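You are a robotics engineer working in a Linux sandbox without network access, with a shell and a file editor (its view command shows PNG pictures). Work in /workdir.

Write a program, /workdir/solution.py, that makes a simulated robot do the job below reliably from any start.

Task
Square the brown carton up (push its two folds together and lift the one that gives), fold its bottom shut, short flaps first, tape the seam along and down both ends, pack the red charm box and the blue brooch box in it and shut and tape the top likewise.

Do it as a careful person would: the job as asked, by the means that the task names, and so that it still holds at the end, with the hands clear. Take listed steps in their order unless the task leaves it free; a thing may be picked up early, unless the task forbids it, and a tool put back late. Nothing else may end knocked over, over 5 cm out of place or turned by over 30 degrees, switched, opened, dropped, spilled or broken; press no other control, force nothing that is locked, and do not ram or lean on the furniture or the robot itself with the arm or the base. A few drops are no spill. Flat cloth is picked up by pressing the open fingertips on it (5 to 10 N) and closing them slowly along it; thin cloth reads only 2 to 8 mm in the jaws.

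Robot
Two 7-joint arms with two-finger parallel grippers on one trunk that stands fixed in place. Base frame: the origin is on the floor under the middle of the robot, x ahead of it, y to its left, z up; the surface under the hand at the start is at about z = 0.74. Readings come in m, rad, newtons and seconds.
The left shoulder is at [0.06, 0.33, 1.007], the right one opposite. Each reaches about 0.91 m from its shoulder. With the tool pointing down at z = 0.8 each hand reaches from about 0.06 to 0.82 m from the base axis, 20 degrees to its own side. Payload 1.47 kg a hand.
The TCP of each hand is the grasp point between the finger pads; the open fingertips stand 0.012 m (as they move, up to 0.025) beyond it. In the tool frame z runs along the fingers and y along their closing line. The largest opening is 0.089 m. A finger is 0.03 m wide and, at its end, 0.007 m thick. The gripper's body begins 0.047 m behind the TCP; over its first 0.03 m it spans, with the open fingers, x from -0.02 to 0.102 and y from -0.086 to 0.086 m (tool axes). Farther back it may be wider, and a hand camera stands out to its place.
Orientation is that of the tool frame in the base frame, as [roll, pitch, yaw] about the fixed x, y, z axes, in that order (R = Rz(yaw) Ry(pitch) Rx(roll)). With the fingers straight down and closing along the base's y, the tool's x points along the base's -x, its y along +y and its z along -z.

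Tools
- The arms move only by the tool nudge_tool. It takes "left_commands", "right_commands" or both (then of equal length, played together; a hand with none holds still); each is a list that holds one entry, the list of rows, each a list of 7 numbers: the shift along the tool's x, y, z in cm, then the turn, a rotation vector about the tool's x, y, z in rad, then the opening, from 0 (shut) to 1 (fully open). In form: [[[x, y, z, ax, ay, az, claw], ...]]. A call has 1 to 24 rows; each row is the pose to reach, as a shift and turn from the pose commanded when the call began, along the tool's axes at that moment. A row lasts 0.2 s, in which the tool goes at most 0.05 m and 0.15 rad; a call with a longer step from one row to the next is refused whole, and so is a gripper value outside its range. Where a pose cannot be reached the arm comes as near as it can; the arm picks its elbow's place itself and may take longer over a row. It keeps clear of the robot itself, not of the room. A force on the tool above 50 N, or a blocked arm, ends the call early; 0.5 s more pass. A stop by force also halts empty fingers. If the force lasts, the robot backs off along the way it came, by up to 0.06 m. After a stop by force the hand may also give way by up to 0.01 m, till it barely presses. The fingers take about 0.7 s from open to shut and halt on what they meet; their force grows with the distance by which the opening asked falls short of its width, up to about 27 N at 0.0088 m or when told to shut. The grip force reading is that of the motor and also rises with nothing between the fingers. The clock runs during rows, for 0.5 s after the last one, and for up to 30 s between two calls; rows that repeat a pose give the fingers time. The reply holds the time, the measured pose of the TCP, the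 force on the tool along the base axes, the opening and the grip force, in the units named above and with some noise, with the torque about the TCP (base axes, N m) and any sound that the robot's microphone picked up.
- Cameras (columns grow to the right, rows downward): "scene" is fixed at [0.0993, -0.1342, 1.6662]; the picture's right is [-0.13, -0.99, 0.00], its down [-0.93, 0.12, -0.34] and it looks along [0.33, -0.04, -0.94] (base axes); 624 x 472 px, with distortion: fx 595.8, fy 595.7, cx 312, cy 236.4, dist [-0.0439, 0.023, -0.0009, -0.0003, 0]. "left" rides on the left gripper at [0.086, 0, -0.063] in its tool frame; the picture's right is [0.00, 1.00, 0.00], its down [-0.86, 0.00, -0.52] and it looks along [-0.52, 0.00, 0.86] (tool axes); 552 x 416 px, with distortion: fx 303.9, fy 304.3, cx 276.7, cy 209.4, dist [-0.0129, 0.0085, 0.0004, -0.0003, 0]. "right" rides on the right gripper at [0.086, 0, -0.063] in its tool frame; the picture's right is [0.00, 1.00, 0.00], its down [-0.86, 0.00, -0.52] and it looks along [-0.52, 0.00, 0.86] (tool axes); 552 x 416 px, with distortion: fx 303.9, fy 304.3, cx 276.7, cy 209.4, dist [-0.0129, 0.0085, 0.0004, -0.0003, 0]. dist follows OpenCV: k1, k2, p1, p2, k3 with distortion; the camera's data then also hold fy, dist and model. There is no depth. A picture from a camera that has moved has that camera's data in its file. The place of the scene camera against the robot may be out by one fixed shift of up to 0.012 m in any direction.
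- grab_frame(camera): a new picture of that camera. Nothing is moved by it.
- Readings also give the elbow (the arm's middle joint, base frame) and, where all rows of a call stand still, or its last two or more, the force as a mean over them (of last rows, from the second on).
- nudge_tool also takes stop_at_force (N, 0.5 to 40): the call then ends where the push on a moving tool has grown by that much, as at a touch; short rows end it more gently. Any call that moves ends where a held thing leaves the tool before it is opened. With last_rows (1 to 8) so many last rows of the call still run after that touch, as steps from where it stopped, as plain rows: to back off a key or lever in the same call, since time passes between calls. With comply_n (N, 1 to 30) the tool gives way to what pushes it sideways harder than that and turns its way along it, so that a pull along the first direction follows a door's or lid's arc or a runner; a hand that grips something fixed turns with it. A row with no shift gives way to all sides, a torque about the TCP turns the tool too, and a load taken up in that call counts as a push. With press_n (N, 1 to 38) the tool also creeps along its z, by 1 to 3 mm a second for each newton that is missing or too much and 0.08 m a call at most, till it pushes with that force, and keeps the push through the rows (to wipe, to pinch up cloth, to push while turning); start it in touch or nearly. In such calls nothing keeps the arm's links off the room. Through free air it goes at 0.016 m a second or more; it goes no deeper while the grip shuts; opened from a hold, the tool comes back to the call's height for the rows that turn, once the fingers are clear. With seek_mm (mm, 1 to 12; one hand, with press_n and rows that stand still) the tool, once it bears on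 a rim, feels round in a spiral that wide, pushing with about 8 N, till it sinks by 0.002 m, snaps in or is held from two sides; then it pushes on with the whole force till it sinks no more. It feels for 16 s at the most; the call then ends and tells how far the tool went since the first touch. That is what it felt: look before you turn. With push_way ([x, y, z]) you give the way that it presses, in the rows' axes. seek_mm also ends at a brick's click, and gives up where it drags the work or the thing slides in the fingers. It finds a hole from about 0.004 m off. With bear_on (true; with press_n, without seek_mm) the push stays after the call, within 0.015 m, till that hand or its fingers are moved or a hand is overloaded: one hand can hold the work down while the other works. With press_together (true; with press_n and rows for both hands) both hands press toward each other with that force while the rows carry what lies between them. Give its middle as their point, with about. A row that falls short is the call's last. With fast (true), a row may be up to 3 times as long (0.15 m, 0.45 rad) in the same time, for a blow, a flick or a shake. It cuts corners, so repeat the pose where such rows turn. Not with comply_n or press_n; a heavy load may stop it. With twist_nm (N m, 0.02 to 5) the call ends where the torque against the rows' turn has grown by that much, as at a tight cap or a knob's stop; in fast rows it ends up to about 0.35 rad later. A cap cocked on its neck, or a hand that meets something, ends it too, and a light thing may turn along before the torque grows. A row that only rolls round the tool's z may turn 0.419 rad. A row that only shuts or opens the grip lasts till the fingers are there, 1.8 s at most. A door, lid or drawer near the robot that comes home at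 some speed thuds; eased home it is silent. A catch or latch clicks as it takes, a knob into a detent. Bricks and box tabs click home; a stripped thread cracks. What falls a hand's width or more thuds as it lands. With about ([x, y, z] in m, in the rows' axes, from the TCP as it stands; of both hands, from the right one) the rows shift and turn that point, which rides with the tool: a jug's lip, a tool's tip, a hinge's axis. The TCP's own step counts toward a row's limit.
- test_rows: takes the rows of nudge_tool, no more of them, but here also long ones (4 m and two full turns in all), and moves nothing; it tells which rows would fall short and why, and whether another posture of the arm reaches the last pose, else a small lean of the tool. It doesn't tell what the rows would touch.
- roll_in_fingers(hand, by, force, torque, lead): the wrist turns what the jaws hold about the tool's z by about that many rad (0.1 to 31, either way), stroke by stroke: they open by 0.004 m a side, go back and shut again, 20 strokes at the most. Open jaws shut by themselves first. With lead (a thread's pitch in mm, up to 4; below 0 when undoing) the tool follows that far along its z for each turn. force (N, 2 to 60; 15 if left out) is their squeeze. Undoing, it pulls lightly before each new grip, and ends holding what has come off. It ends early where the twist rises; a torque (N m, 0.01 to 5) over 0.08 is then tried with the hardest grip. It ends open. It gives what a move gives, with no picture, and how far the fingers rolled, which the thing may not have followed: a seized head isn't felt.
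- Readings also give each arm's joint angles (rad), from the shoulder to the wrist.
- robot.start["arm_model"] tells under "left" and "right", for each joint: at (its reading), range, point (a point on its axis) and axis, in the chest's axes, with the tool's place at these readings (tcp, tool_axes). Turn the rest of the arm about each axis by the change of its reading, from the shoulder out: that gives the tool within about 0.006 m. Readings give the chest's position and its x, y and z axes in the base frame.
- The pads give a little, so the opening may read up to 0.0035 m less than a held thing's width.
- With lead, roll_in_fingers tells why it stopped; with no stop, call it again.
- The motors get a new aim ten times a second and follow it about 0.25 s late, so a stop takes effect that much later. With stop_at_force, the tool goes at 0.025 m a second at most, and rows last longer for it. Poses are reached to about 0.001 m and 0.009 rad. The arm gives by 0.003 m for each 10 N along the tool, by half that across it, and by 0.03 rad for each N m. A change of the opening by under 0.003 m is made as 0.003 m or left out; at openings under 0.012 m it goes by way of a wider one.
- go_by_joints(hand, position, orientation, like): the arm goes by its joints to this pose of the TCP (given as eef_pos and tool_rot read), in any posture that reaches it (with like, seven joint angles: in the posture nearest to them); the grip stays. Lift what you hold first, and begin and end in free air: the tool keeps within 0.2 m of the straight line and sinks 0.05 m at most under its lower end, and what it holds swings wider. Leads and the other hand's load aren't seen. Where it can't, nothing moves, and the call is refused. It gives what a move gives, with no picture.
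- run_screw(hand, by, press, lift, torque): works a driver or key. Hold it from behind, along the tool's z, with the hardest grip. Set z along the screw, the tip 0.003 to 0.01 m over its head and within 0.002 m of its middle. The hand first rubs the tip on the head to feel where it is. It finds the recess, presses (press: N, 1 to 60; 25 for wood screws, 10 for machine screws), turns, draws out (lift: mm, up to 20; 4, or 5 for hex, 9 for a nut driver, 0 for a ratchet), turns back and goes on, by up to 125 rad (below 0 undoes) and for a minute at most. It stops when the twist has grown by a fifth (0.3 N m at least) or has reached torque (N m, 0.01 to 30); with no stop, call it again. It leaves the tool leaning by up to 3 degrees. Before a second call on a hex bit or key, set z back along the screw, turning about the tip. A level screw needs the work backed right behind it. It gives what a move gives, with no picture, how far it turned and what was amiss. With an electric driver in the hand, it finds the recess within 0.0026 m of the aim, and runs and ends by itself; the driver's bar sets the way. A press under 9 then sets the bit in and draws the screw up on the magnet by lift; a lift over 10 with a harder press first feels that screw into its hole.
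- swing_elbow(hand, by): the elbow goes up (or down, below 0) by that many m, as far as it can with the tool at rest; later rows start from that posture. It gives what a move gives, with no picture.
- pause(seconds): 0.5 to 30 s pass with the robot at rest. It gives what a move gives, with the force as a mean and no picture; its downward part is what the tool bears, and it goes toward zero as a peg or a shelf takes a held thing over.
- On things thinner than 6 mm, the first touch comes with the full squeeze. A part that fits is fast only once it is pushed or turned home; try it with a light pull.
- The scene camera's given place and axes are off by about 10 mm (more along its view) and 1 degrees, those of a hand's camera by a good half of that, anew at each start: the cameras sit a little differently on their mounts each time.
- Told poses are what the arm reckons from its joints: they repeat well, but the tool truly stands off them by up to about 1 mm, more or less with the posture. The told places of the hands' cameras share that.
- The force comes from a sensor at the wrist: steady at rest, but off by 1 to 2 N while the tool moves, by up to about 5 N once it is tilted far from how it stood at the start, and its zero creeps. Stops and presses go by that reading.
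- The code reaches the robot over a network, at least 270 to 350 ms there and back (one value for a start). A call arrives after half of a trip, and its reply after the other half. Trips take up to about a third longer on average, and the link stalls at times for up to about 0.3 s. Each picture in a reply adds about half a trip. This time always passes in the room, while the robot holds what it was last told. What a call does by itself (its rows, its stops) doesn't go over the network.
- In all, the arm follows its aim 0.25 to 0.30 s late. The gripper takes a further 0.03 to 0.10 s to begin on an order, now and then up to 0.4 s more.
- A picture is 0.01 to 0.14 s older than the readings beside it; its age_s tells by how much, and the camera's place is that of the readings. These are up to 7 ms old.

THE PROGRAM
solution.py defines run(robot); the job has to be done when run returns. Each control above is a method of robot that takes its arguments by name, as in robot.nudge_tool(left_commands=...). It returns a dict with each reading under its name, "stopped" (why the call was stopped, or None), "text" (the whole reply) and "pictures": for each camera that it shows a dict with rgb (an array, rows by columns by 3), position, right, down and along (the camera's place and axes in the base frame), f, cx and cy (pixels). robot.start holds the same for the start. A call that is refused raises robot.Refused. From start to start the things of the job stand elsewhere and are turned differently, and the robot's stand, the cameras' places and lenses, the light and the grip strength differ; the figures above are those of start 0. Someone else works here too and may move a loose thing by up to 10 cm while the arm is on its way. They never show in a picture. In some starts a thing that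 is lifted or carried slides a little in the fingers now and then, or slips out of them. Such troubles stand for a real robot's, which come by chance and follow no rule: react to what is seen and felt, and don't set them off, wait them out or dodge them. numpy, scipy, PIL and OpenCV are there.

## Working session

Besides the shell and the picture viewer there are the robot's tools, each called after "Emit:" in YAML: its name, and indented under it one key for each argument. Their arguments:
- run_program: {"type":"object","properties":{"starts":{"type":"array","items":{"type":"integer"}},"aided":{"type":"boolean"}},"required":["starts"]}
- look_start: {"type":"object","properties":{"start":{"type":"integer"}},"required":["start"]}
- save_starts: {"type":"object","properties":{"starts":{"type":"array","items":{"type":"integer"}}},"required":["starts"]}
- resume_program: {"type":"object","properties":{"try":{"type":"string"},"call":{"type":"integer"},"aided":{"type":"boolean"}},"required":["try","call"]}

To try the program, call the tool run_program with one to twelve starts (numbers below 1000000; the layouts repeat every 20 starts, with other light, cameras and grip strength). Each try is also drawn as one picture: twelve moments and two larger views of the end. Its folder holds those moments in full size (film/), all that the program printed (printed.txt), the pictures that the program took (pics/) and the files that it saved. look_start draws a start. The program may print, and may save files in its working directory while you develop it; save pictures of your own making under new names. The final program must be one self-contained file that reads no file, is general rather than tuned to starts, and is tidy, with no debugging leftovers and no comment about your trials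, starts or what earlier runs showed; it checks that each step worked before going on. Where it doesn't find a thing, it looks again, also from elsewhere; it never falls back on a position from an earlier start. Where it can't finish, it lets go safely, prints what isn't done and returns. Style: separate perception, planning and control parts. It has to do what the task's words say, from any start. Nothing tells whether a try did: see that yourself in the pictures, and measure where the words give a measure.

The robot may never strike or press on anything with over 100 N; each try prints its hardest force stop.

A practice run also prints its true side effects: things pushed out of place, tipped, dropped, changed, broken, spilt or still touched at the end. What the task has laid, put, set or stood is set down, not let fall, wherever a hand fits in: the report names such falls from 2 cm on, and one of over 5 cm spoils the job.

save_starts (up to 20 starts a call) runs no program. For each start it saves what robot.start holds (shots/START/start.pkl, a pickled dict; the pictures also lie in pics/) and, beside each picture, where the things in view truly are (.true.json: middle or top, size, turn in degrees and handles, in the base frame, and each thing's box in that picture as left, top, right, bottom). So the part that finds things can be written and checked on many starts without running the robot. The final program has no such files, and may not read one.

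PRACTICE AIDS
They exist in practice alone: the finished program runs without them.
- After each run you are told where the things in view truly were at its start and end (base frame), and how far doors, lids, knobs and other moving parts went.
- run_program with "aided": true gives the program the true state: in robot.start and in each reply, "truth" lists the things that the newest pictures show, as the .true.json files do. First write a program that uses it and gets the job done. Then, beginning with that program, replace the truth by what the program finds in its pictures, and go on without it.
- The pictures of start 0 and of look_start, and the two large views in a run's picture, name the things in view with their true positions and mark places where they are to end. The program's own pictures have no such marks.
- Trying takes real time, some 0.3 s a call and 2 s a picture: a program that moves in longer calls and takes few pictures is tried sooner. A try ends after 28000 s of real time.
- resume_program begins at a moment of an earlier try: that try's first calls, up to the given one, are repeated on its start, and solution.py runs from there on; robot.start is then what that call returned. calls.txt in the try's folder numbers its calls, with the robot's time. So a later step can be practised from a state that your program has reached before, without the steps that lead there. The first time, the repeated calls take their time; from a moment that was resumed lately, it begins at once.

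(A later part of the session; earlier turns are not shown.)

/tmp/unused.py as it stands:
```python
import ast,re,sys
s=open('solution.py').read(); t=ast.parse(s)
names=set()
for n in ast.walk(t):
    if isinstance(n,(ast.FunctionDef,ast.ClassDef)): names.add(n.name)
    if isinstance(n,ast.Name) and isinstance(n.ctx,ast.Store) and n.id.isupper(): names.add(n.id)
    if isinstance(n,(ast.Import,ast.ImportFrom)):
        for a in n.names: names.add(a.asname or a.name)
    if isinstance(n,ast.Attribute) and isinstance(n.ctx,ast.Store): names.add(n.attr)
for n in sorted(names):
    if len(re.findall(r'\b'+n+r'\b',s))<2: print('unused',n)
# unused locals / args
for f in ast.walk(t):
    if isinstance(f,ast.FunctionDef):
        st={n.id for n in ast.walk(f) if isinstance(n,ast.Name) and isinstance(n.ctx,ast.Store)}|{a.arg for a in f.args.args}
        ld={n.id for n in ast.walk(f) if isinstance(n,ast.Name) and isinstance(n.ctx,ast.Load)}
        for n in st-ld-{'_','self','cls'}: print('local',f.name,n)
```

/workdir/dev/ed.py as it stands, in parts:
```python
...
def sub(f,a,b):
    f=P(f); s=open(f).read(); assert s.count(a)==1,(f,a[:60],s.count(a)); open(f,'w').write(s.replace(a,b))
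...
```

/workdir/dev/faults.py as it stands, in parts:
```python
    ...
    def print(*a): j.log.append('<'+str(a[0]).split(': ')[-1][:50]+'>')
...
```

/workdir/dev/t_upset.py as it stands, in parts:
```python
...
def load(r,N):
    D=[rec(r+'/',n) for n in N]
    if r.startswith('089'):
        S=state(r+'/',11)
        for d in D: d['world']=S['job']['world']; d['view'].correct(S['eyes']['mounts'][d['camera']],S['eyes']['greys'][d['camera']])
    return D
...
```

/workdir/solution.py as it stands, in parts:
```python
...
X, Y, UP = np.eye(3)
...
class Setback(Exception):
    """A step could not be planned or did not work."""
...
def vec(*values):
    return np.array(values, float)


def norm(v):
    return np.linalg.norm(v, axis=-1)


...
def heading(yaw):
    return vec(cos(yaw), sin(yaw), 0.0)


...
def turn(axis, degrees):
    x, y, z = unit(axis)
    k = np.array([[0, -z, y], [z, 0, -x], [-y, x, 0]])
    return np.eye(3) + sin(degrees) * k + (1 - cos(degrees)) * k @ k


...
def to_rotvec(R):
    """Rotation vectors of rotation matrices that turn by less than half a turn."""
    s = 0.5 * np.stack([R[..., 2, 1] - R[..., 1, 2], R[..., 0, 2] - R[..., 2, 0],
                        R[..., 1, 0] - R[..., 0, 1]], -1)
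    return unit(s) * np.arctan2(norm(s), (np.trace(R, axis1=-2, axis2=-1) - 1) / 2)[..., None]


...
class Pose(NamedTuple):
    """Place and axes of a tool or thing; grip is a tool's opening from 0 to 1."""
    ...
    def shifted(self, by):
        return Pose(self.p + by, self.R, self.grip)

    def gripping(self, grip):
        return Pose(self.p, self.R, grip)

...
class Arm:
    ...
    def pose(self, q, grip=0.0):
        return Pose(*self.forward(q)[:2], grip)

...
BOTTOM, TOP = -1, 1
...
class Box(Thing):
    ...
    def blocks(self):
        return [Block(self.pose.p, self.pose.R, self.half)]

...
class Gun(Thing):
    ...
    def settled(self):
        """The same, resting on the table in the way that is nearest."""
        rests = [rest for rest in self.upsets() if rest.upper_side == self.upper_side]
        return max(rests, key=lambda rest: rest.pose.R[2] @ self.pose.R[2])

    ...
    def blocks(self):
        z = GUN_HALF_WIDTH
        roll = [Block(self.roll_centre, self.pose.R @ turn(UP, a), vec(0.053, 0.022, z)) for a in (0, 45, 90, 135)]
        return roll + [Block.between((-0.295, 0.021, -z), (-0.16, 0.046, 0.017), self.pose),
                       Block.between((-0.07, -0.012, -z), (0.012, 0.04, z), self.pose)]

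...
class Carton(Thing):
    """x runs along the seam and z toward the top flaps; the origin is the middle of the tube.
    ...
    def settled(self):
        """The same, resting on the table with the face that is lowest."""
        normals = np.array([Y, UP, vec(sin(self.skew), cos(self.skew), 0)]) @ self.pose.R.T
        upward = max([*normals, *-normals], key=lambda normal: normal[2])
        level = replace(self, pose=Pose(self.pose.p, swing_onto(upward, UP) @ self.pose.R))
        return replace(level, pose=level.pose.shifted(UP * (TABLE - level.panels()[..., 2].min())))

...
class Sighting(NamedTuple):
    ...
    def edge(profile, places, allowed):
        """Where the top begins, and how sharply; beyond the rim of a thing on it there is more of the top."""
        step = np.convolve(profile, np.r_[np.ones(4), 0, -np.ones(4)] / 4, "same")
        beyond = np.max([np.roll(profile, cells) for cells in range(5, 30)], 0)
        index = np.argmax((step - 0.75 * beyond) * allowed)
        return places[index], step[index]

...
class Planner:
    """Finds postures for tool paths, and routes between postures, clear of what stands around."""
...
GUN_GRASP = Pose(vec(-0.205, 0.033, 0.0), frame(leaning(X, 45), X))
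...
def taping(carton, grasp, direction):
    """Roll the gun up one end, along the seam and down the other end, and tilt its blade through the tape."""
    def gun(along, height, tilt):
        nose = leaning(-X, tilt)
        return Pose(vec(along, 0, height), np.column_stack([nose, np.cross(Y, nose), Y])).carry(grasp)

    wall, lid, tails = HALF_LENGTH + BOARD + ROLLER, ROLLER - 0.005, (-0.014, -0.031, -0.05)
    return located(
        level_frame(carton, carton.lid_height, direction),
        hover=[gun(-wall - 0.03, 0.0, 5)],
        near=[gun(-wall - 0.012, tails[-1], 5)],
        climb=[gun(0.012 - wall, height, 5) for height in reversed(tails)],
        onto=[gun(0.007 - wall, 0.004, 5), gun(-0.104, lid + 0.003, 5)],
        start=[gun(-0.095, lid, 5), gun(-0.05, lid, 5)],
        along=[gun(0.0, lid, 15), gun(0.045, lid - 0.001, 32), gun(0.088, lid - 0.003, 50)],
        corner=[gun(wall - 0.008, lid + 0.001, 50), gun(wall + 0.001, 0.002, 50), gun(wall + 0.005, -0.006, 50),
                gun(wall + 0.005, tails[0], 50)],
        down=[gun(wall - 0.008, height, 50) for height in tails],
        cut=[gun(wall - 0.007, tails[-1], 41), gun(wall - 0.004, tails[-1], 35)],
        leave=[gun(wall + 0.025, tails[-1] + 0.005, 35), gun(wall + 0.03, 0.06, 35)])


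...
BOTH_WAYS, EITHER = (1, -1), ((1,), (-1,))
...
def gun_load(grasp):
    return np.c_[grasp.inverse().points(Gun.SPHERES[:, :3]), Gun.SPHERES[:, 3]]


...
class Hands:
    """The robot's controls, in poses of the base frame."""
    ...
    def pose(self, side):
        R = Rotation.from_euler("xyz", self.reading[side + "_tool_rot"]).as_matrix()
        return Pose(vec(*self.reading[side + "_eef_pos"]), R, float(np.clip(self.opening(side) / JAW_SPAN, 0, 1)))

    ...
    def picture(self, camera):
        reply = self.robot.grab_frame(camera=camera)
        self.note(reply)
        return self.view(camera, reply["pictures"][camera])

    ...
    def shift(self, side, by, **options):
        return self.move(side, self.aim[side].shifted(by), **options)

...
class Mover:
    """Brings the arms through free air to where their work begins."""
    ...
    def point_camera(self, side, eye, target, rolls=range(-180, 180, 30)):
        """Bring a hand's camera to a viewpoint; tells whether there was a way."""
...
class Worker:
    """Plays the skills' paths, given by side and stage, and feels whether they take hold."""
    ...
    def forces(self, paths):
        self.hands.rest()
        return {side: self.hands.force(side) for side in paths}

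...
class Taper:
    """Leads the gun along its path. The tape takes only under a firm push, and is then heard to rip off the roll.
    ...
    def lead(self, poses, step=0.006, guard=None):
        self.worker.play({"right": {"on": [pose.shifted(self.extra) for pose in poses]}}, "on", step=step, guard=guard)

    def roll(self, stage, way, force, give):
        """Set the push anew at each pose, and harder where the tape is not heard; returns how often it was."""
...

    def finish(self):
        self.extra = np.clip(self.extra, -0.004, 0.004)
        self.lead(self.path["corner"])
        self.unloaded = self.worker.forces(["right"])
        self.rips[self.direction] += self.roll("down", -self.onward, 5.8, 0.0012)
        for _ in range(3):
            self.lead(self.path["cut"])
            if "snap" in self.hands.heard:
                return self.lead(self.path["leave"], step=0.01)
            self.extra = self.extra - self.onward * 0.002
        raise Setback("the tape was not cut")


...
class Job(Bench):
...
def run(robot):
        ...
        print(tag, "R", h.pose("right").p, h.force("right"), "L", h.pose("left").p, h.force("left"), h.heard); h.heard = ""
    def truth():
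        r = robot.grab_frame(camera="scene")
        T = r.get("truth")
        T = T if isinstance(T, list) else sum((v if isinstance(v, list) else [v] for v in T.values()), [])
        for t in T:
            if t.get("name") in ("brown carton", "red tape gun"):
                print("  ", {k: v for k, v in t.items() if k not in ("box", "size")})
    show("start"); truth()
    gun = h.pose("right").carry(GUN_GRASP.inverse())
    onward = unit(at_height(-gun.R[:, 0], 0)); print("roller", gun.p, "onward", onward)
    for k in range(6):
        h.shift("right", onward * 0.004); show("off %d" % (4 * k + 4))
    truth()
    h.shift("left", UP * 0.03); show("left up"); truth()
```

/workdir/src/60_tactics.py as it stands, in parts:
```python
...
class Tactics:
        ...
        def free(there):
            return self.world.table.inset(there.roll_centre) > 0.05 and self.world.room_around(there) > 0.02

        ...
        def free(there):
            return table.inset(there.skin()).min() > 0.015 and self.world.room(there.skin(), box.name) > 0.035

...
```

Emit:
resume_program:
  try: "117_start280"
  call: 281
  aided: true

```text
start 280: the program ran to its end; ended at 528 s after 18 calls; force stops 0; side effects: tape gun is still touched; picture: runs/118_start280/film.png
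truly, at the start (base frame, m): brown carton middle [0.413, -0.212, 0.742], turned -109.0 degrees; red charm box middle [0.511, 0.015, 0.755], turned 173.0 degrees; brown carton inside top [0.371, -0.198, 0.818], turned -109.0 degrees; blue brooch box middle [0.338, -0.003, 0.757], turned 3.0 degrees; brown carton back top flap middle [0.449, -0.383, 0.751], turned to 0.0 degrees (shut 90.0, open 0.0); brown carton back wall middle [0.365, -0.354, 0.751], turned to 178.0 degrees (shut 90.0, open 0.0); brown carton front top flap middle [0.497, -0.241, 0.742], turned to 0.0 degrees (shut 90.0, open 0.0); brown carton left top flap middle [0.503, -0.211, 0.748], turned to 0.0 degrees (shut 90.0, open 0.0); carton leaflet middle [0.668, -0.22, 0.873], turned -88.0 degrees; brown carton back bottom flap middle [0.281, -0.326, 0.751], turned to 0.0 degrees (shut 90.0, open 0.0); brown carton left wall middle [0.423, -0.184, 0.748], turned to 2.0 degrees (shut 90.0, open 0.0); red tape gun middle [0.385, -0.55, 0.769], turned 1.0 degrees; brown carton left bottom flap middle [0.342, -0.156, 0.748], turned to 0.0 degrees (shut 90.0, open 0.0); brown carton front bottom flap middle [0.329, -0.184, 0.742], turned to 0.0 degrees (shut 90.0, open 0.0)
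truly, at the end (base frame, m): brown carton middle [0.39, -0.123, 0.866], turned -155.0 degrees; red charm box middle [0.511, 0.015, 0.755], turned 173.0 degrees; brown carton inside top [0.422, -0.193, 0.911], turned -155.0 degrees; blue brooch box middle [0.338, -0.003, 0.757], turned 3.0 degrees; brown carton left bottom flap middle [0.482, -0.164, 0.913], turned to 90.0 degrees (shut 90.0, open 0.0); brown carton front bottom flap middle [0.406, -0.158, 0.917], turned to 90.3 degrees (shut 90.0, open 0.0); red tape gun middle [0.218, -0.282, 1.036], turned 24.0 degrees; brown carton back bottom flap middle [0.434, -0.23, 0.917], turned to 90.3 degrees (shut 90.0, open 0.0); brown carton left wall middle [0.517, -0.149, 0.866], turned to 88.1 degrees (shut 90.0, open 0.0); brown carton right bottom flap middle [0.359, -0.224, 0.913], turned to 90.0 degrees (shut 90.0, open 0.0); brown carton back wall middle [0.451, -0.264, 0.866], turned to 91.9 degrees (shut 90.0, open 0.0); brown carton left top flap middle [0.517, -0.149, 0.782], turned to 0.0 degrees (shut 90.0, open 0.0); brown carton right wall middle [0.323, -0.239, 0.866], turned to 88.1 degrees (shut 90.0, open 0.0); brown carton front top flap middle [0.39, -0.123, 0.778], turned to 0.6 degrees (shut 90.0, open 0.0); brown carton back top flap middle [0.45, -0.264, 0.778], turned to 1.1 degrees (shut 90.0, open 0.0); carton leaflet middle [0.668, -0.22, 0.873], turned -88.0 degrees
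truly, parts that move: brown carton back top flap turns from 90 (shut) to 0 (open) degrees: 0 at the start, -0.1 to 2.5 on the way, 1.1 at the end; brown carton back wall turns from 90 (shut) to 0 (open) degrees: 178 at the start, 45 to 178 on the way, 91.9 at the end; brown carton front top flap turns from 90 (shut) to 0 (open) degrees: 0 at the start, -1 to 1.5 on the way, 0.6 at the end; brown carton left top flap turns from 90 (shut) to 0 (open) degrees: 0 at the start, 0 to 0 on the way, 0 at the end; brown carton back bottom flap turns from 90 (shut) to 0 (open) degrees: 0 at the start, -2.2 to 90.3 on the way, 90.3 at the end; brown carton left wall turns from 90 (shut) to 0 (open) degrees: 2 at the start, 2 to 135 on the way, 88.1 at the end; brown carton left bottom flap turns from 90 (shut) to 0 (open) degrees: 0 at the start, 0 to 128.5 on the way, 90 at the end; brown carton front bottom flap turns from 90 (shut) to 0 (open) degrees: 0 at the start, -0.6 to 90.7 on the way, 90.3 at the end
start R [ 0.1807 -0.3005  1.0692] [-4.9  0.   4.2] L [ 0.4803 -0.1616  0.9462] [-0.5 -0.6 10.5] 
   {'name': 'brown carton', 'centre': [0.391, -0.125, 0.866], 'yaw': -155.0, 'tilt': 90, 'foot_top_z': [0.816, 0.917]}
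   {'name': 'red tape gun', 'centre': [0.239, -0.275, 1.04], 'yaw': 24.0, 'tilt': 90, 'foot_top_z': [0.894, 1.185], 'handles': [[0.163, -0.309, 1.085]]}
roller [ 0.3105 -0.2545  0.9138] onward [-0.9396 -0.3424  0.    ]
off 4 R [ 0.1786 -0.301   1.0671] [-0.5  0.6  1.8] L [ 0.4803 -0.1617  0.9462] [-1.1  0.2 10.9] 
off 8 R [ 0.1754 -0.3019  1.0661] [ 0.6  0.3 -4.2] L [ 0.4804 -0.1618  0.9462] [-1.2  0.1 10.9] 
off 12 R [ 0.171  -0.3029  1.0661] [ 0.5  0.5 -4.3] L [ 0.4804 -0.1618  0.9462] [-1.1  0.1 10.8] 
off 16 R [ 0.1673 -0.3047  1.0663] [ 0.3  0.8 -4.2] L [ 0.4804 -0.1618  0.9462] [-1.   0.1 10.9] 
off 20 R [ 0.1639 -0.3062  1.0664] [ 0.4  0.3 -4. ] L [ 0.4804 -0.1618  0.9462] [-1.   0.2 10.9] 
off 24 R [ 0.1601 -0.3068  1.0665] [ 0.5  0.6 -4.1] L [ 0.4804 -0.1618  0.9462] [-1.1 -0.1 10.8] 
   {'name': 'brown carton', 'centre': [0.391, -0.125, 0.866], 'yaw': -155.0, 'tilt': 90, 'foot_top_z': [0.816, 0.917]}
   {'name': 'red tape gun', 'centre': [0.218, -0.281, 1.036], 'yaw': 24.0, 'tilt': 90, 'foot_top_z': [0.889, 1.183], 'handles': [[0.143, -0.315, 1.083]]}
left up R [ 0.1602 -0.3069  1.0665] [ 0.8  0.5 -4.4] L [ 0.48   -0.1607  0.9669] [ 0.1 -0.3 -0.7] 
   {'name': 'brown carton', 'centre': [0.39, -0.123, 0.866], 'yaw': -155.0, 'tilt': 90, 'foot_top_z': [0.816, 0.917]}
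   {'name': 'red tape gun', 'centre': [0.218, -0.282, 1.036], 'yaw': 24.0, 'tilt': 90, 'foot_top_z': [0.889, 1.183], 'handles': [[0.143, -0.315, 1.083]]}
```

```bash
cd /workdir && cp bak/solution_117.py solution.py; grep -n "^ROLLER\|ROLLER =\|ROLLER," src/*.py | head -3; cat dev/mk.py | head -90; cat dev/ed.py
```

```text
src/25_things.py:11:ROLLER, ROLL_CENTRE, ROLL_RADIUS, GUN_HALF_WIDTH = 0.012, vec(-0.105, 0.058, 0.0), 0.055, 0.029
src/55_skills.py:189:    wall, lid, tails = HALF_LENGTH + BOARD + ROLLER, ROLLER - 0.005, (-0.014, -0.031, -0.05)
# usage: mk.py [from=run:k] [end=k] [verb=a,b] [exp=file] [retry=1]
import sys,glob,base64,zlib,pickletools
a=dict(x.split('=') for x in sys.argv[1:]); st=''
src=''.join(open(f).read() for f in sorted(glob.glob('/workdir/src/[1-8]*.py')))+open('/workdir/dev/harness.py').read()
if 'from' in a:
    g={'__name__':'__main__'}; exec(src,g); st=[]
    for f in a['from'].split(','):
        r,k=f.split(':'); d=sorted(glob.glob('/workdir/runs/%s*'%r))[0]; b=open(glob.glob(d+'/**/state_%02d.pkl'%int(k),recursive=True)[0],'rb').read()
        if int(k)>20: S=g['loads_'](b); S['rec']=1; S['k']=int([l for l in open(d+'/log.txt').read().split('saved '+k)[0].split('\n') if l[:1]=='['][-1][1:].split(']')[0]); b=g['dumps_'](S)
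        st.append(base64.b64encode(zlib.compress(b)).decode())
        print('resume',d.split('/')[-1],'call',g['loads_'](b)['n'])
src+='STATE_=%r\nEND_=%s\nVERB_=%r\nRETRY_=%s\n'%(st,a.get('end',99),a['verb'].split(',') if 'verb' in a else [],a.get('retry',0))
if 'exp' in a: src+=open(a['exp']).read()
open('/workdir/solution.py','w').write(src); compile(src,'s','exec')
import glob,os
def P(f):
    return '/workdir/'+f if os.path.exists('/workdir/'+f) else glob.glob('/workdir/src/%s*'%f)[0]
def sub(f,a,b):
    f=P(f); s=open(f).read(); assert s.count(a)==1,(f,a[:60],s.count(a)); open(f,'w').write(s.replace(a,b))
def between(f,a,b,new):
    f=P(f); s=open(f).read(); i=s.index(a); j=s.index(b,i+1) if b else len(s); open(f,'w').write(s[:i]+new+s[j:])
```

```bash
cd /workdir && python3 - <<'EOF'
exec(open('dev/ed.py').read())
sub('55_','gun(wall + 0.001, 0.002, 50), gun(wall + 0.005, -0.006, 50),','gun(wall + 0.001, 0.002, 50), gun(wall + 0.005, 0.002, 50),')
sub('79_','''    def finish(self):
        self.extra = np.clip(self.extra, -0.004, 0.004)
        self.lead(self.path["corner"])
        self.unloaded = self.worker.forces(["right"])
''','''    def felt(self):
        return self.worker.forces(["right"])["right"] - self.unloaded["right"]

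    def round_corner(self):
        """The gun may have dragged the carton along, so it goes on till it is felt to be past the edge."""
        *over, past, beside = self.path["corner"]
        self.extra = np.clip(self.extra, -0.004, 0.004)
        self.lead(over)
        force = self.felt()
        for _ in range(10):
            self.lead([past])
            before, force = force, self.felt()
            if norm(force - before) < 1.5 and force[2] < 6.0:
                return self.lead([beside])
            self.extra = self.extra + self.onward * 0.004
        raise Setback("the gun did not get past the carton's edge")

    def finish(self):
        self.round_corner()
        self.unloaded = self.worker.forces(["right"])
''')
EOF
cat $(ls src/*.py | grep -v 90_run) > solution.py && cat >> solution.py <<'EOF'
def run(robot):
    np.set_printoptions(precision=4, suppress=True)
    h = Hands(robot)
    h.aim["right"] = h.aim["right"].gripping(0.0); h.load["right"] = gun_load(GUN_GRASP)
    c = Carton(Pose(vec(0.42, -0.194, 0) + heading(23 + 90) * 0.0768, turn(UP, 23)), flaps={BOTTOM: np.full(4, 90.), TOP: np.full(4, 90.)}, taped=(BOTTOM, TOP)).settled()
    d = min(BOTH_WAYS, key=lambda d: norm(to_rotvec(taping(c, GUN_GRASP, d)["corner"][-1].R.T @ h.pose("right").R)))
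    path = taping(c, GUN_GRASP, d); last = path["corner"][-1]
    Q = h.pose("right").R @ last.R.T; print("turn off", np.degrees(to_rotvec(Q)))
    path = {k: [Pose(p.p - last.p + vec(0.1835, -0.2995, 1.0650), Q @ p.R, 0.0) for p in v] for k, v in path.items()}
    print("now", h.pose("right").p, "along end", path["along"][-1].p)
    t = Taper(Worker(h), path, d, Counter()); t.unloaded = {"right": vec(0.5, 0.5, -4.2)}
    felt, bear = t.felt, h.bear
    def f():
        r = felt(); print("felt", r, t.extra); return r
    def b(*a):
        r = bear(*a); print("bear", r, h.aim["right"].p, h.heard); return r
    t.felt, h.bear = f, b
    t.finish(); print(t.rips, h.heard)
    h.shift("left", UP * 0.1); h.shift("right", vec(0, -0.15, 0.05))
    m = Mover(h, Planner(h.arms)); m.blocks = lambda: c.blocks()
    wall = vec(0.323, -0.239, 0.88)
    print(any(m.point_camera("left", wall + heading(203) * a + UP * z, wall) for a, z in ((0.11, 0.2), (0.12, 0.27), (0.09, 0.22))))
    h.picture("left"); h.picture("scene")
EOF
```

```text
(no output)
```

Emit:
resume_program:
  try: "117_start280"
  call: 280

```text
start 280: the program ran to its end; ended at 536 s after 20 calls; force stops 0; side effects: tape gun is still touched; picture: runs/119_start280/film.png
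truly, at the start (base frame, m): brown carton middle [0.413, -0.212, 0.742], turned -109.0 degrees; red charm box middle [0.511, 0.015, 0.755], turned 173.0 degrees; brown carton inside top [0.371, -0.198, 0.818], turned -109.0 degrees; blue brooch box middle [0.338, -0.003, 0.757], turned 3.0 degrees; brown carton back top flap middle [0.449, -0.383, 0.751], turned to 0.0 degrees (shut 90.0, open 0.0); brown carton back wall middle [0.365, -0.354, 0.751], turned to 178.0 degrees (shut 90.0, open 0.0); brown carton front top flap middle [0.497, -0.241, 0.742], turned to 0.0 degrees (shut 90.0, open 0.0); brown carton left top flap middle [0.503, -0.211, 0.748], turned to 0.0 degrees (shut 90.0, open 0.0); carton leaflet middle [0.668, -0.22, 0.873], turned -88.0 degrees; brown carton back bottom flap middle [0.281, -0.326, 0.751], turned to 0.0 degrees (shut 90.0, open 0.0); brown carton left wall middle [0.423, -0.184, 0.748], turned to 2.0 degrees (shut 90.0, open 0.0); red tape gun middle [0.385, -0.55, 0.769], turned 1.0 degrees; brown carton left bottom flap middle [0.342, -0.156, 0.748], turned to 0.0 degrees (shut 90.0, open 0.0); brown carton front bottom flap middle [0.329, -0.184, 0.742], turned to 0.0 degrees (shut 90.0, open 0.0)
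truly, at the end (base frame, m): brown carton middle [0.391, -0.123, 0.866], turned -154.0 degrees; red charm box middle [0.511, 0.015, 0.755], turned 173.0 degrees; brown carton inside top [0.424, -0.192, 0.911], turned -154.0 degrees; blue brooch box middle [0.338, -0.003, 0.757], turned 3.0 degrees; red tape gun middle [0.252, -0.421, 1.171], turned 24.0 degrees; brown carton right bottom flap middle [0.361, -0.224, 0.913], turned to 90.0 degrees (shut 90.0, open 0.0); brown carton right wall middle [0.326, -0.239, 0.866], turned to 88.1 degrees (shut 90.0, open 0.0); brown carton front bottom flap middle [0.407, -0.157, 0.917], turned to 90.3 degrees (shut 90.0, open 0.0); brown carton back bottom flap middle [0.437, -0.229, 0.917], turned to 90.3 degrees (shut 90.0, open 0.0); brown carton back wall middle [0.453, -0.263, 0.866], turned to 91.9 degrees (shut 90.0, open 0.0); brown carton right top flap middle [0.326, -0.239, 0.782], turned to -0.1 degrees (shut 90.0, open 0.0); brown carton left bottom flap middle [0.483, -0.162, 0.913], turned to 90.0 degrees (shut 90.0, open 0.0); brown carton front top flap middle [0.391, -0.123, 0.778], turned to 0.1 degrees (shut 90.0, open 0.0); brown carton left wall middle [0.518, -0.147, 0.866], turned to 88.1 degrees (shut 90.0, open 0.0); brown carton back top flap middle [0.453, -0.263, 0.778], turned to 1.1 degrees (shut 90.0, open 0.0); carton leaflet middle [0.668, -0.22, 0.873], turned -88.0 degrees
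truly, parts that move: brown carton back top flap turns from 90 (shut) to 0 (open) degrees: 0 at the start, -0.1 to 2.3 on the way, 1.1 at the end; brown carton back wall turns from 90 (shut) to 0 (open) degrees: 178 at the start, 45 to 178 on the way, 91.9 at the end; brown carton front top flap turns from 90 (shut) to 0 (open) degrees: 0 at the start, -0.8 to 1.5 on the way, 0.1 at the end; brown carton left top flap turns from 90 (shut) to 0 (open) degrees: 0 at the start, 0 to 0 on the way, 0 at the end; brown carton back bottom flap turns from 90 (shut) to 0 (open) degrees: 0 at the start, -2.2 to 90.3 on the way, 90.3 at the end; brown carton left wall turns from 90 (shut) to 0 (open) degrees: 2 at the start, 2 to 135 on the way, 88.1 at the end; brown carton left bottom flap turns from 90 (shut) to 0 (open) degrees: 0 at the start, 0 to 128.5 on the way, 90 at the end; brown carton front bottom flap turns from 90 (shut) to 0 (open) degrees: 0 at the start, -0.6 to 90.7 on the way, 90.3 at the end
turn off [-1.4112 -2.017  -1.8738]
now [ 0.2172 -0.2852  1.0851] along end [ 0.218  -0.2848  1.083 ]
felt [-1.8 -0.6  0.8] [0. 0. 0.]
felt [ 0.  -0.2  0. ] [0. 0. 0.]
felt [-0.1 -0.3  0.1] [-0.0037 -0.0016  0.    ]
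bear 5.972722883067901 [ 0.1918 -0.296   1.065 ] heard: rip
bear 5.054857695708701 [ 0.1918 -0.296   1.048 ] heard: ripheard: rip
bear 6.6422451336861466 [ 0.1933 -0.2953  1.029 ] heard: ripheard: ripheard: rip
Counter({-1: 3}) heard: ripheard: ripheard: ripheard: snap
True
```

```bash
cd /workdir && python3 - <<'EOF'
s=open('solution.py').read()
i=s.index('    felt, bear = t.felt, h.bear')
open('/tmp/head280.py','w').write(s[:i])
open('solution.py','w').write(s[:i]+'''    def truth():
        T = robot.grab_frame(camera="scene").get("truth")
        T = T if isinstance(T, list) else sum((v if isinstance(v, list) else [v] for v in T.values()), [])
        print([(x["name"][-10:], x["centre"], x.get("foot_top_z")) for x in T if x["name"] in ("brown carton right wall", "red tape gun", "brown carton")])
    c0, c1, c2, c3 = path["corner"]
    print("start", t.felt()); truth()
    t.lead([c0, c1, c2.shifted(-UP * 0.008), c3]); print("old path", t.felt(), h.pose("right").p - c3.p, h.heard); truth()
    h.picture("left")
    for k in range(4):
        h.shift("right", t.onward * 0.002); print("off", 2 * k + 2, t.felt(), h.pose("right").p - h.aim["right"].p, h.heard)
    truth()
    t.extra = t.onward * 0.004
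    print(t.roll("down", -t.onward, 5.8, 0.0012), t.extra)
''')
EOF
```

```text
(no output)
```

Emit:
resume_program:
  try: "117_start280"
  call: 280
  aided: true

```text
start 280: the program ran to its end; ended at 538 s after 28 calls; force stops 0; side effects: carton front bottom is still touched; tape gun is still touched; picture: runs/120_start280/film.png
truly, at the start (base frame, m): brown carton middle [0.413, -0.212, 0.742], turned -109.0 degrees; red charm box middle [0.511, 0.015, 0.755], turned 173.0 degrees; brown carton inside top [0.371, -0.198, 0.818], turned -109.0 degrees; blue brooch box middle [0.338, -0.003, 0.757], turned 3.0 degrees; brown carton back top flap middle [0.449, -0.383, 0.751], turned to 0.0 degrees (shut 90.0, open 0.0); brown carton back wall middle [0.365, -0.354, 0.751], turned to 178.0 degrees (shut 90.0, open 0.0); brown carton front top flap middle [0.497, -0.241, 0.742], turned to 0.0 degrees (shut 90.0, open 0.0); brown carton left top flap middle [0.503, -0.211, 0.748], turned to 0.0 degrees (shut 90.0, open 0.0); carton leaflet middle [0.668, -0.22, 0.873], turned -88.0 degrees; brown carton back bottom flap middle [0.281, -0.326, 0.751], turned to 0.0 degrees (shut 90.0, open 0.0); brown carton left wall middle [0.423, -0.184, 0.748], turned to 2.0 degrees (shut 90.0, open 0.0); red tape gun middle [0.385, -0.55, 0.769], turned 1.0 degrees; brown carton left bottom flap middle [0.342, -0.156, 0.748], turned to 0.0 degrees (shut 90.0, open 0.0); brown carton front bottom flap middle [0.329, -0.184, 0.742], turned to 0.0 degrees (shut 90.0, open 0.0)
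truly, at the end (base frame, m): brown carton middle [0.394, -0.125, 0.866], turned -154.0 degrees; red charm box middle [0.511, 0.015, 0.755], turned 173.0 degrees; brown carton inside top [0.427, -0.194, 0.911], turned -154.0 degrees; blue brooch box middle [0.338, -0.003, 0.757], turned 3.0 degrees; brown carton left bottom flap middle [0.486, -0.164, 0.913], turned to 90.0 degrees (shut 90.0, open 0.0); brown carton front bottom flap middle [0.41, -0.159, 0.917], turned to 90.3 degrees (shut 90.0, open 0.0); brown carton back bottom flap middle [0.439, -0.231, 0.917], turned to 90.2 degrees (shut 90.0, open 0.0); brown carton left wall middle [0.521, -0.149, 0.866], turned to 88.1 degrees (shut 90.0, open 0.0); red tape gun middle [0.25, -0.27, 0.995], turned 24.0 degrees; brown carton back wall middle [0.456, -0.265, 0.866], turned to 91.9 degrees (shut 90.0, open 0.0); brown carton right bottom flap middle [0.363, -0.226, 0.913], turned to 90.0 degrees (shut 90.0, open 0.0); brown carton right wall middle [0.328, -0.241, 0.866], turned to 88.1 degrees (shut 90.0, open 0.0); brown carton front top flap middle [0.393, -0.124, 0.778], turned to -0.7 degrees (shut 90.0, open 0.0); carton leaflet middle [0.668, -0.22, 0.873], turned -88.0 degrees; brown carton right top flap middle [0.328, -0.241, 0.782], turned to -0.1 degrees (shut 90.0, open 0.0)
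truly, parts that move: brown carton back top flap turns from 90 (shut) to 0 (open) degrees: 0 at the start, 0 to 0 on the way, 0 at the end; brown carton back wall turns from 90 (shut) to 0 (open) degrees: 178 at the start, 91.9 to 178 on the way, 91.9 at the end; brown carton front top flap turns from 90 (shut) to 0 (open) degrees: 0 at the start, -1.1 to 0 on the way, -0.7 at the end; brown carton left top flap turns from 90 (shut) to 0 (open) degrees: 0 at the start, 0 to 0 on the way, 0 at the end; brown carton back bottom flap turns from 90 (shut) to 0 (open) degrees: 0 at the start, 0 to 90.3 on the way, 90.2 at the end; brown carton left wall turns from 90 (shut) to 0 (open) degrees: 2 at the start, 2 to 88.1 on the way, 88.1 at the end; brown carton left bottom flap turns from 90 (shut) to 0 (open) degrees: 0 at the start, 0 to 90 on the way, 90 at the end; brown carton front bottom flap turns from 90 (shut) to 0 (open) degrees: 0 at the start, 0 to 90.3 on the way, 90.3 at the end
turn off [-1.4112 -2.017  -1.8738]
now [ 0.2172 -0.2852  1.0851] along end [ 0.218  -0.2848  1.083 ]
start [ 0.5 -0.3  7. ]
[('own carton', [0.391, -0.125, 0.866], [0.816, 0.917]), ('d tape gun', [0.276, -0.26, 1.057], [0.913, 1.2]), ('right wall', [0.324, -0.24, 0.866], None)]
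old path [-8.2 -1.6 11.7] [-0.0028 -0.0013  0.0035] heard: rip, rip
[('own carton', [0.391, -0.125, 0.866], [0.816, 0.917]), ('d tape gun', [0.239, -0.275, 1.039], [0.894, 1.184]), ('right wall', [0.325, -0.241, 0.866], None)]
off 2 [-4.2 -0.4  8.7] [-0.0016 -0.0005  0.0025] heard: rip, rip
off 4 [-1.  -0.4  6.8] [-0.001   0.0004  0.0013] heard: rip, rip
off 6 [0.7 0.2 5.4] [-0.0007  0.0009  0.0007] heard: rip, rip
off 8 [0.  0.1 0. ] [-0.0011  0.0011 -0.0004] heard: rip, rip
[('own carton', [0.391, -0.125, 0.866], [0.816, 0.917]), ('d tape gun', [0.233, -0.276, 1.034], [0.887, 1.181]), ('right wall', [0.325, -0.241, 0.866], None)]
2 [0.0008 0.0003 0.    ]
```

```bash
cd /workdir && python3 - <<'EOF'
exec(open('dev/ed.py').read())
sub('79_','''"""The gun may have dragged the carton along, so it goes on till it is felt to be past the edge."""''','''"""The roller sticks where it grazes the wall, so it goes on past the edge till it is felt to be free."""''')
sub('79_','''                return self.lead([beside])''','''                self.unloaded["right"] += force
                return self.lead([beside])''')
sub('79_','''        self.round_corner()
        self.unloaded = self.worker.forces(["right"])
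''','''        self.round_corner()
''')
import cv2,glob,numpy as np
fs=sorted(glob.glob('runs/119_start280/pics/*.png')); print(fs)
ims=[cv2.resize(cv2.imread(f),(552,416)) for f in fs[-2:]]
cv2.imwrite('view/t119.png',(255*(np.hstack(ims)/255.)**0.65).astype(np.uint8))
EOF
sed -n 36,75p src/79_taper.py; cat dev/harness.py | cut -c1-260 | head -80
```

```text
['runs/119_start280/pics/344_left.png', 'runs/119_start280/pics/345_scene.png']
    def cross(self):
        self.roll("along", -UP, 8.0, 0.0006)

    def felt(self):
        return self.worker.forces(["right"])["right"] - self.unloaded["right"]

    def round_corner(self):
        """The roller sticks where it grazes the wall, so it goes on past the edge till it is felt to be free."""
        *over, past, beside = self.path["corner"]
        self.extra = np.clip(self.extra, -0.004, 0.004)
        self.lead(over)
        force = self.felt()
        for _ in range(10):
            self.lead([past])
            before, force = force, self.felt()
            if norm(force - before) < 1.5 and force[2] < 6.0:
                self.unloaded["right"] += force
                return self.lead([beside])
            self.extra = self.extra + self.onward * 0.004
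        raise Setback("the gun did not get past the carton's edge")

    def finish(self):
        self.round_corner()
        self.rips[self.direction] += self.roll("down", -self.onward, 5.8, 0.0012)
        for _ in range(3):
            self.lead(self.path["cut"])
            if "snap" in self.hands.heard:
                return self.lead(self.path["leave"], step=0.01)
            self.extra = self.extra - self.onward * 0.002
        raise Setback("the tape was not cut")




# ---------------- dev harness ----------------
import pickle,base64,io,time,traceback,zlib
np.set_printoptions(precision=3,suppress=True,linewidth=200)
G_=globals()
class Pk_(pickle.Pickler):
    def persistent_id(s,o):
        n=getattr(o,'__name__',None)
        return n if isinstance(n,str) and callable(o) and G_.get(n) is o and getattr(o,'__module__','')==G_['Pose'].__module__ else None
class Un_(pickle.Unpickler):
    def persistent_load(s,n): return Held_ if n=='Held' else G_.get(n)
class Held_(tuple):
    def __new__(c,*a): return Held(*a[:2],a[2] if len(a)>2 else 0.55 if a[0].name=="tape gun" else 1.0)
def dumps_(o): b=io.BytesIO(); Pk_(b).dump(o); return b.getvalue()
def loads_(b): return Un_(io.BytesIO(b)).load()
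class Proxy_:
    def __init__(s,r,n,extra): s.r=r; s.n=n; s.start={**extra,**r.start}; s.Refused=r.Refused; s.T={}; s.last=s.start; s.live={}
    def __getattr__(s,k):
        def f(**a):
            s.n+=1
            try: rep=getattr(s.r,k)(**a)
            except s.Refused as e:
                print('   #%d REFUSED'%s.n,k,str(e)[:80],*([a['hand'],vec(*s.last[a['hand']+'_joint angles']),vec(*a['like']),'other',vec(*s.last[other(a['hand'])+'_joint angles'])] if k=='go_by_joints' else [])); raise
            s.last={**s.last,**rep}
            t=rep.get('truth') or []; s.live={x['name']:x for x in (t['things'] if isinstance(t,dict) else t)}; s.T.update(s.live)
            h=[l for l in rep['text'].split('\n') if l.startswith('heard')]
            open('q.txt','a').write('%d %s %s\n'%(s.n,k,' '.join(str(x) for d in SIDES for x in [*s.last[d+'_joint angles'],*s.last[d+'_wrist_force'],s.last[d+'_opening']])))
            odd=[l for l in rep['text'].split('\n') if l and not l.startswith(('left_','right_','clock','chest','heard','stopped','truth')) and k!='grab_frame']
            if odd: open('odd.txt','a').write('%d %s\n'%(s.n,' | '.join(odd)[:400]))
            if rep['stopped'] or (h and set(h[0][6:].replace(',','').split())-{'rip'}): print('   #%d %s'%(s.n,k),(rep['stopped'] or '')[:70],*h)
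            return rep
        return f
def angles_(T):
    g=lambda n:'%.0f'%T['brown carton '+n]['now'] if 'brown carton '+n in T else '?'
    fl=[','.join(g('%s %s flap'%(w,e)) for w in ('left','right','front','back')).replace('-0','0') for e in ('bottom','top')]
    c=T.get('brown carton',{'centre':[0,0]})['centre']
    return 'sk%s %s @%.0f,%.0f'%(g('left wall'),' '.join(e+f for e,f in zip('BT',fl) if set(f)-set('01,?')),c[0]*1000,c[1]*1000)
def err_(th,T):
    n={'carton':'brown carton','red box':'red charm box','blue box':'blue brooch box','tape gun':'red tape gun'}[th.name]
    if n not in T: return '?'
    c=vec(*T[n]['centre'])
    if th.name=='carton':
        w=th.panels()[[6,9]].mean(1); p=w[norm(w-c).argmin()]; dy=wrap(th.yaw-T[n]['yaw'],90)
    elif th.name=='tape gun': p=th.pose.points(vec(-0.1415,0.0505,0)); dy=wrap(th.yaw-T[n]['yaw'])
    else: p=th.pose.p; dy=wrap(th.yaw-T[n]['yaw']+90,180)
    return '%.0f,%.0f,%.0f/%.1f'%(*(p-c)*1000,dy)
def desc_(c): return '%.0f,%.0f,%.0f sk%.0f %s'%(*c.pose.p[:2]*1000,c.yaw,c.skew,','.join('%.0f'%a for a in c.flaps[c.upper_end]) if c.upper_end else '')
def save_(job,k):
    if not job.world: return
    s=dict(k=k,clock=job.hands.reading['clock'],n=job.hands.robot.n,job={a:getattr(job,a) for a in vars(job) if a not in('hands','planner','eyes','mover','worker','views','approach','troubles')},
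           hands={a:getattr(job.hands,a) for a in('aim','load')},eyes={a:getattr(job.eyes,a) for a in('mounts','greys')},
           mover={a:getattr(job.mover,a) for a in('standing_by',)},random=job.planner.random,
           extra={a:job.hands.robot.start[a] for a in('arm_model','chest position','chest axes')})
    open('state_%02d.pkl'%k,'wb').write(dumps_(s))
def spy_(job,R):
    view0=job.hands.view; log=[]
    def view(camera,pic):
        hulls=[job.hands.arms[s].hull(job.hands.joints(s),hand_spheres(job.hands.pose(s).grip)) for s in SIDES]
        d={**pic,'rgb':cv2.imencode('.png',np.asarray(pic['rgb'],np.uint8))[1]}
        rec=dict(n=R.n,camera=camera,pic=d,spheres=np.concatenate([np.c_[c,r] for c,r in hulls]),T=dict(R.live),world=job.world,held=job.held,tools={s:job.hands.pose(s) for s in SIDES},mounts=job.eyes.mounts,greys=job.eyes.greys)
        open('v%04d.pkl'%R.n,'wb').write(dumps_(rec)); return view0(camera,pic)
    job.hands.view=view
    def wrapg(name,fmt):
        f=G_[name]
        def g(*a,**k):
            r=f(*a,**k); m=fmt(r,*a,**k)
            if m: print('   #%d'%R.n,m)
            return r
        G_[name]=g
    def seen(r,*a,**k):
        if __import__('sys')._getframe(2).f_code.co_name=='close_in': return 'last %s s%.2f d%.0f'%(r.thing.name,r.support,r.thing.distance(a[2][0])*1000)
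        if r.thing.name=='carton': return 'see %s s%.2f err %s | %s'%(desc_(r.thing),r.support,err_(r.thing,R.T),angles_(R.T) if R.T else '')
        if r.support<enough_support(r.thing)+0.1 or r.thing.distance(a[2][0])>0.006: return 'see %s s%.2f err %s up %s at %s %.0f'%(r.thing.name,r.support,err_(r.thing,R.T),r.thing.pose.R[2].round(1),r.thing.pose.p[:2],r.thing.yaw)
    wrapg('follow_up',seen)
    wrapg('tape_shown',lambda r,v,c,e=0:'tape %d %s'%(e,''.join({True:'y',False:'N',None:'?'}[x] for x in r)))
    wrapg('refine_held',lambda r,v,th,pinch:'held %s s%.2f d %s %s err %s'%(th.name,r.support,(th.pose.inverse().carry(r.thing.pose).p*1000).round(0),np.degrees(to_rotvec(th.pose.R.T@r.thing.pose.R)).round(1),err_(r.thing,R.T)))
    ap=job.approach
    def approach(name,planning):
        t0=time.time(); plan,paths=ap(name,planning); th=job.world.things[name]
```

View /workdir/view/t119.png

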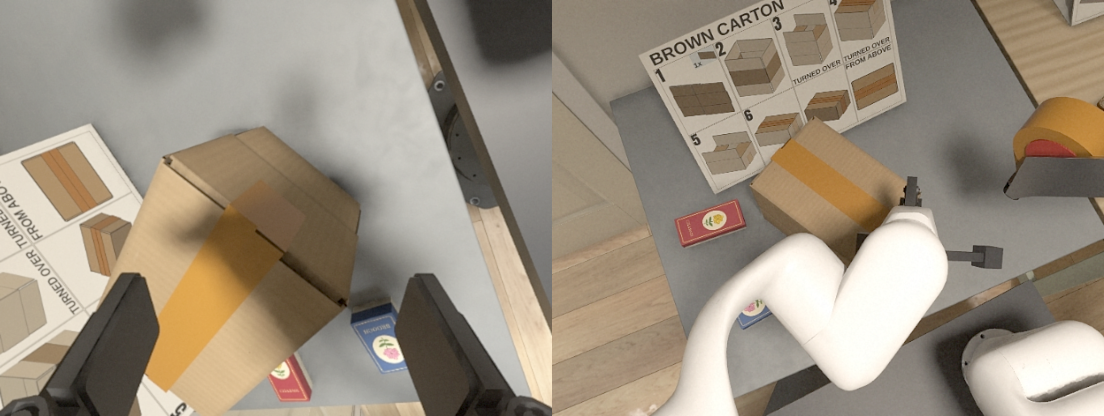

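```bash
cd /workdir && python3 - <<'EOF'
import glob,numpy as np
E=[]
for f in sorted(glob.glob('runs/*/**/q.txt',recursive=True)):
    if int(f.split('/')[1][:3])<56: continue
    P=[]
    for l in open(f):
        w=l.split()
        if w[1]=='pause' and len(w)==24 and 0.015<float(w[-1])<0.028: P.append((int(w[0]),np.array(w[-4:-1],float),np.array(w[9:12],float)))
    i=0
    while i+3<len(P):
        a,b,c,d=P[i:i+4]
        if b[0]-a[0]<10 and 12<c[0]-b[0]<50 and d[0]-c[0]<9: E.append((f.split('/')[1],*(d[1]-b[1]))); i+=4
        else: i+=1
A=np.array([e[1:] for e in E]); print(len(A)); print('z pct',np.percentile(A[:,2],[0,5,25,50,75,90,95,100]).round(1)); print('xy pct',np.percentile(np.hypot(A[:,0],A[:,1]),[0,25,50,75,90,95,100]).round(1))
print([(e[0],*np.round(e[1:],1).tolist()) for e in E if e[3]>3 or np.hypot(e[1],e[2])>3])
EOF
awk 'length>120' src/*.py; cat src/*.py > solution.py; python3 /tmp/unused.py solution.py; (timeout 500 python3 dev/dry.py 3 2>&1 | tail -5 | cut -c1-250)
```

```text
90
z pct [-1.7 -0.8 -0.1  0.1  0.4  0.8  1.1  1.5]
xy pct [0.  0.3 0.4 0.8 1.1 1.7 2.6]
[]
local likely_places score
3 n453 98s drag squa tipp 1.0 shor carr long gun_ TAPE 1.6 .........yy tipp 1.3 tipp carr box_ pack box_ pack shor carr long gun_ TAPE 1.4 y.........y
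```

```bash
cd /workdir && cat src/*.py > solution.py && cp solution.py bak/solution_121.py && cp -r src bak/src_121; tail -3 solution.py
```

```text
def run(robot):
    Job(robot).do()
```

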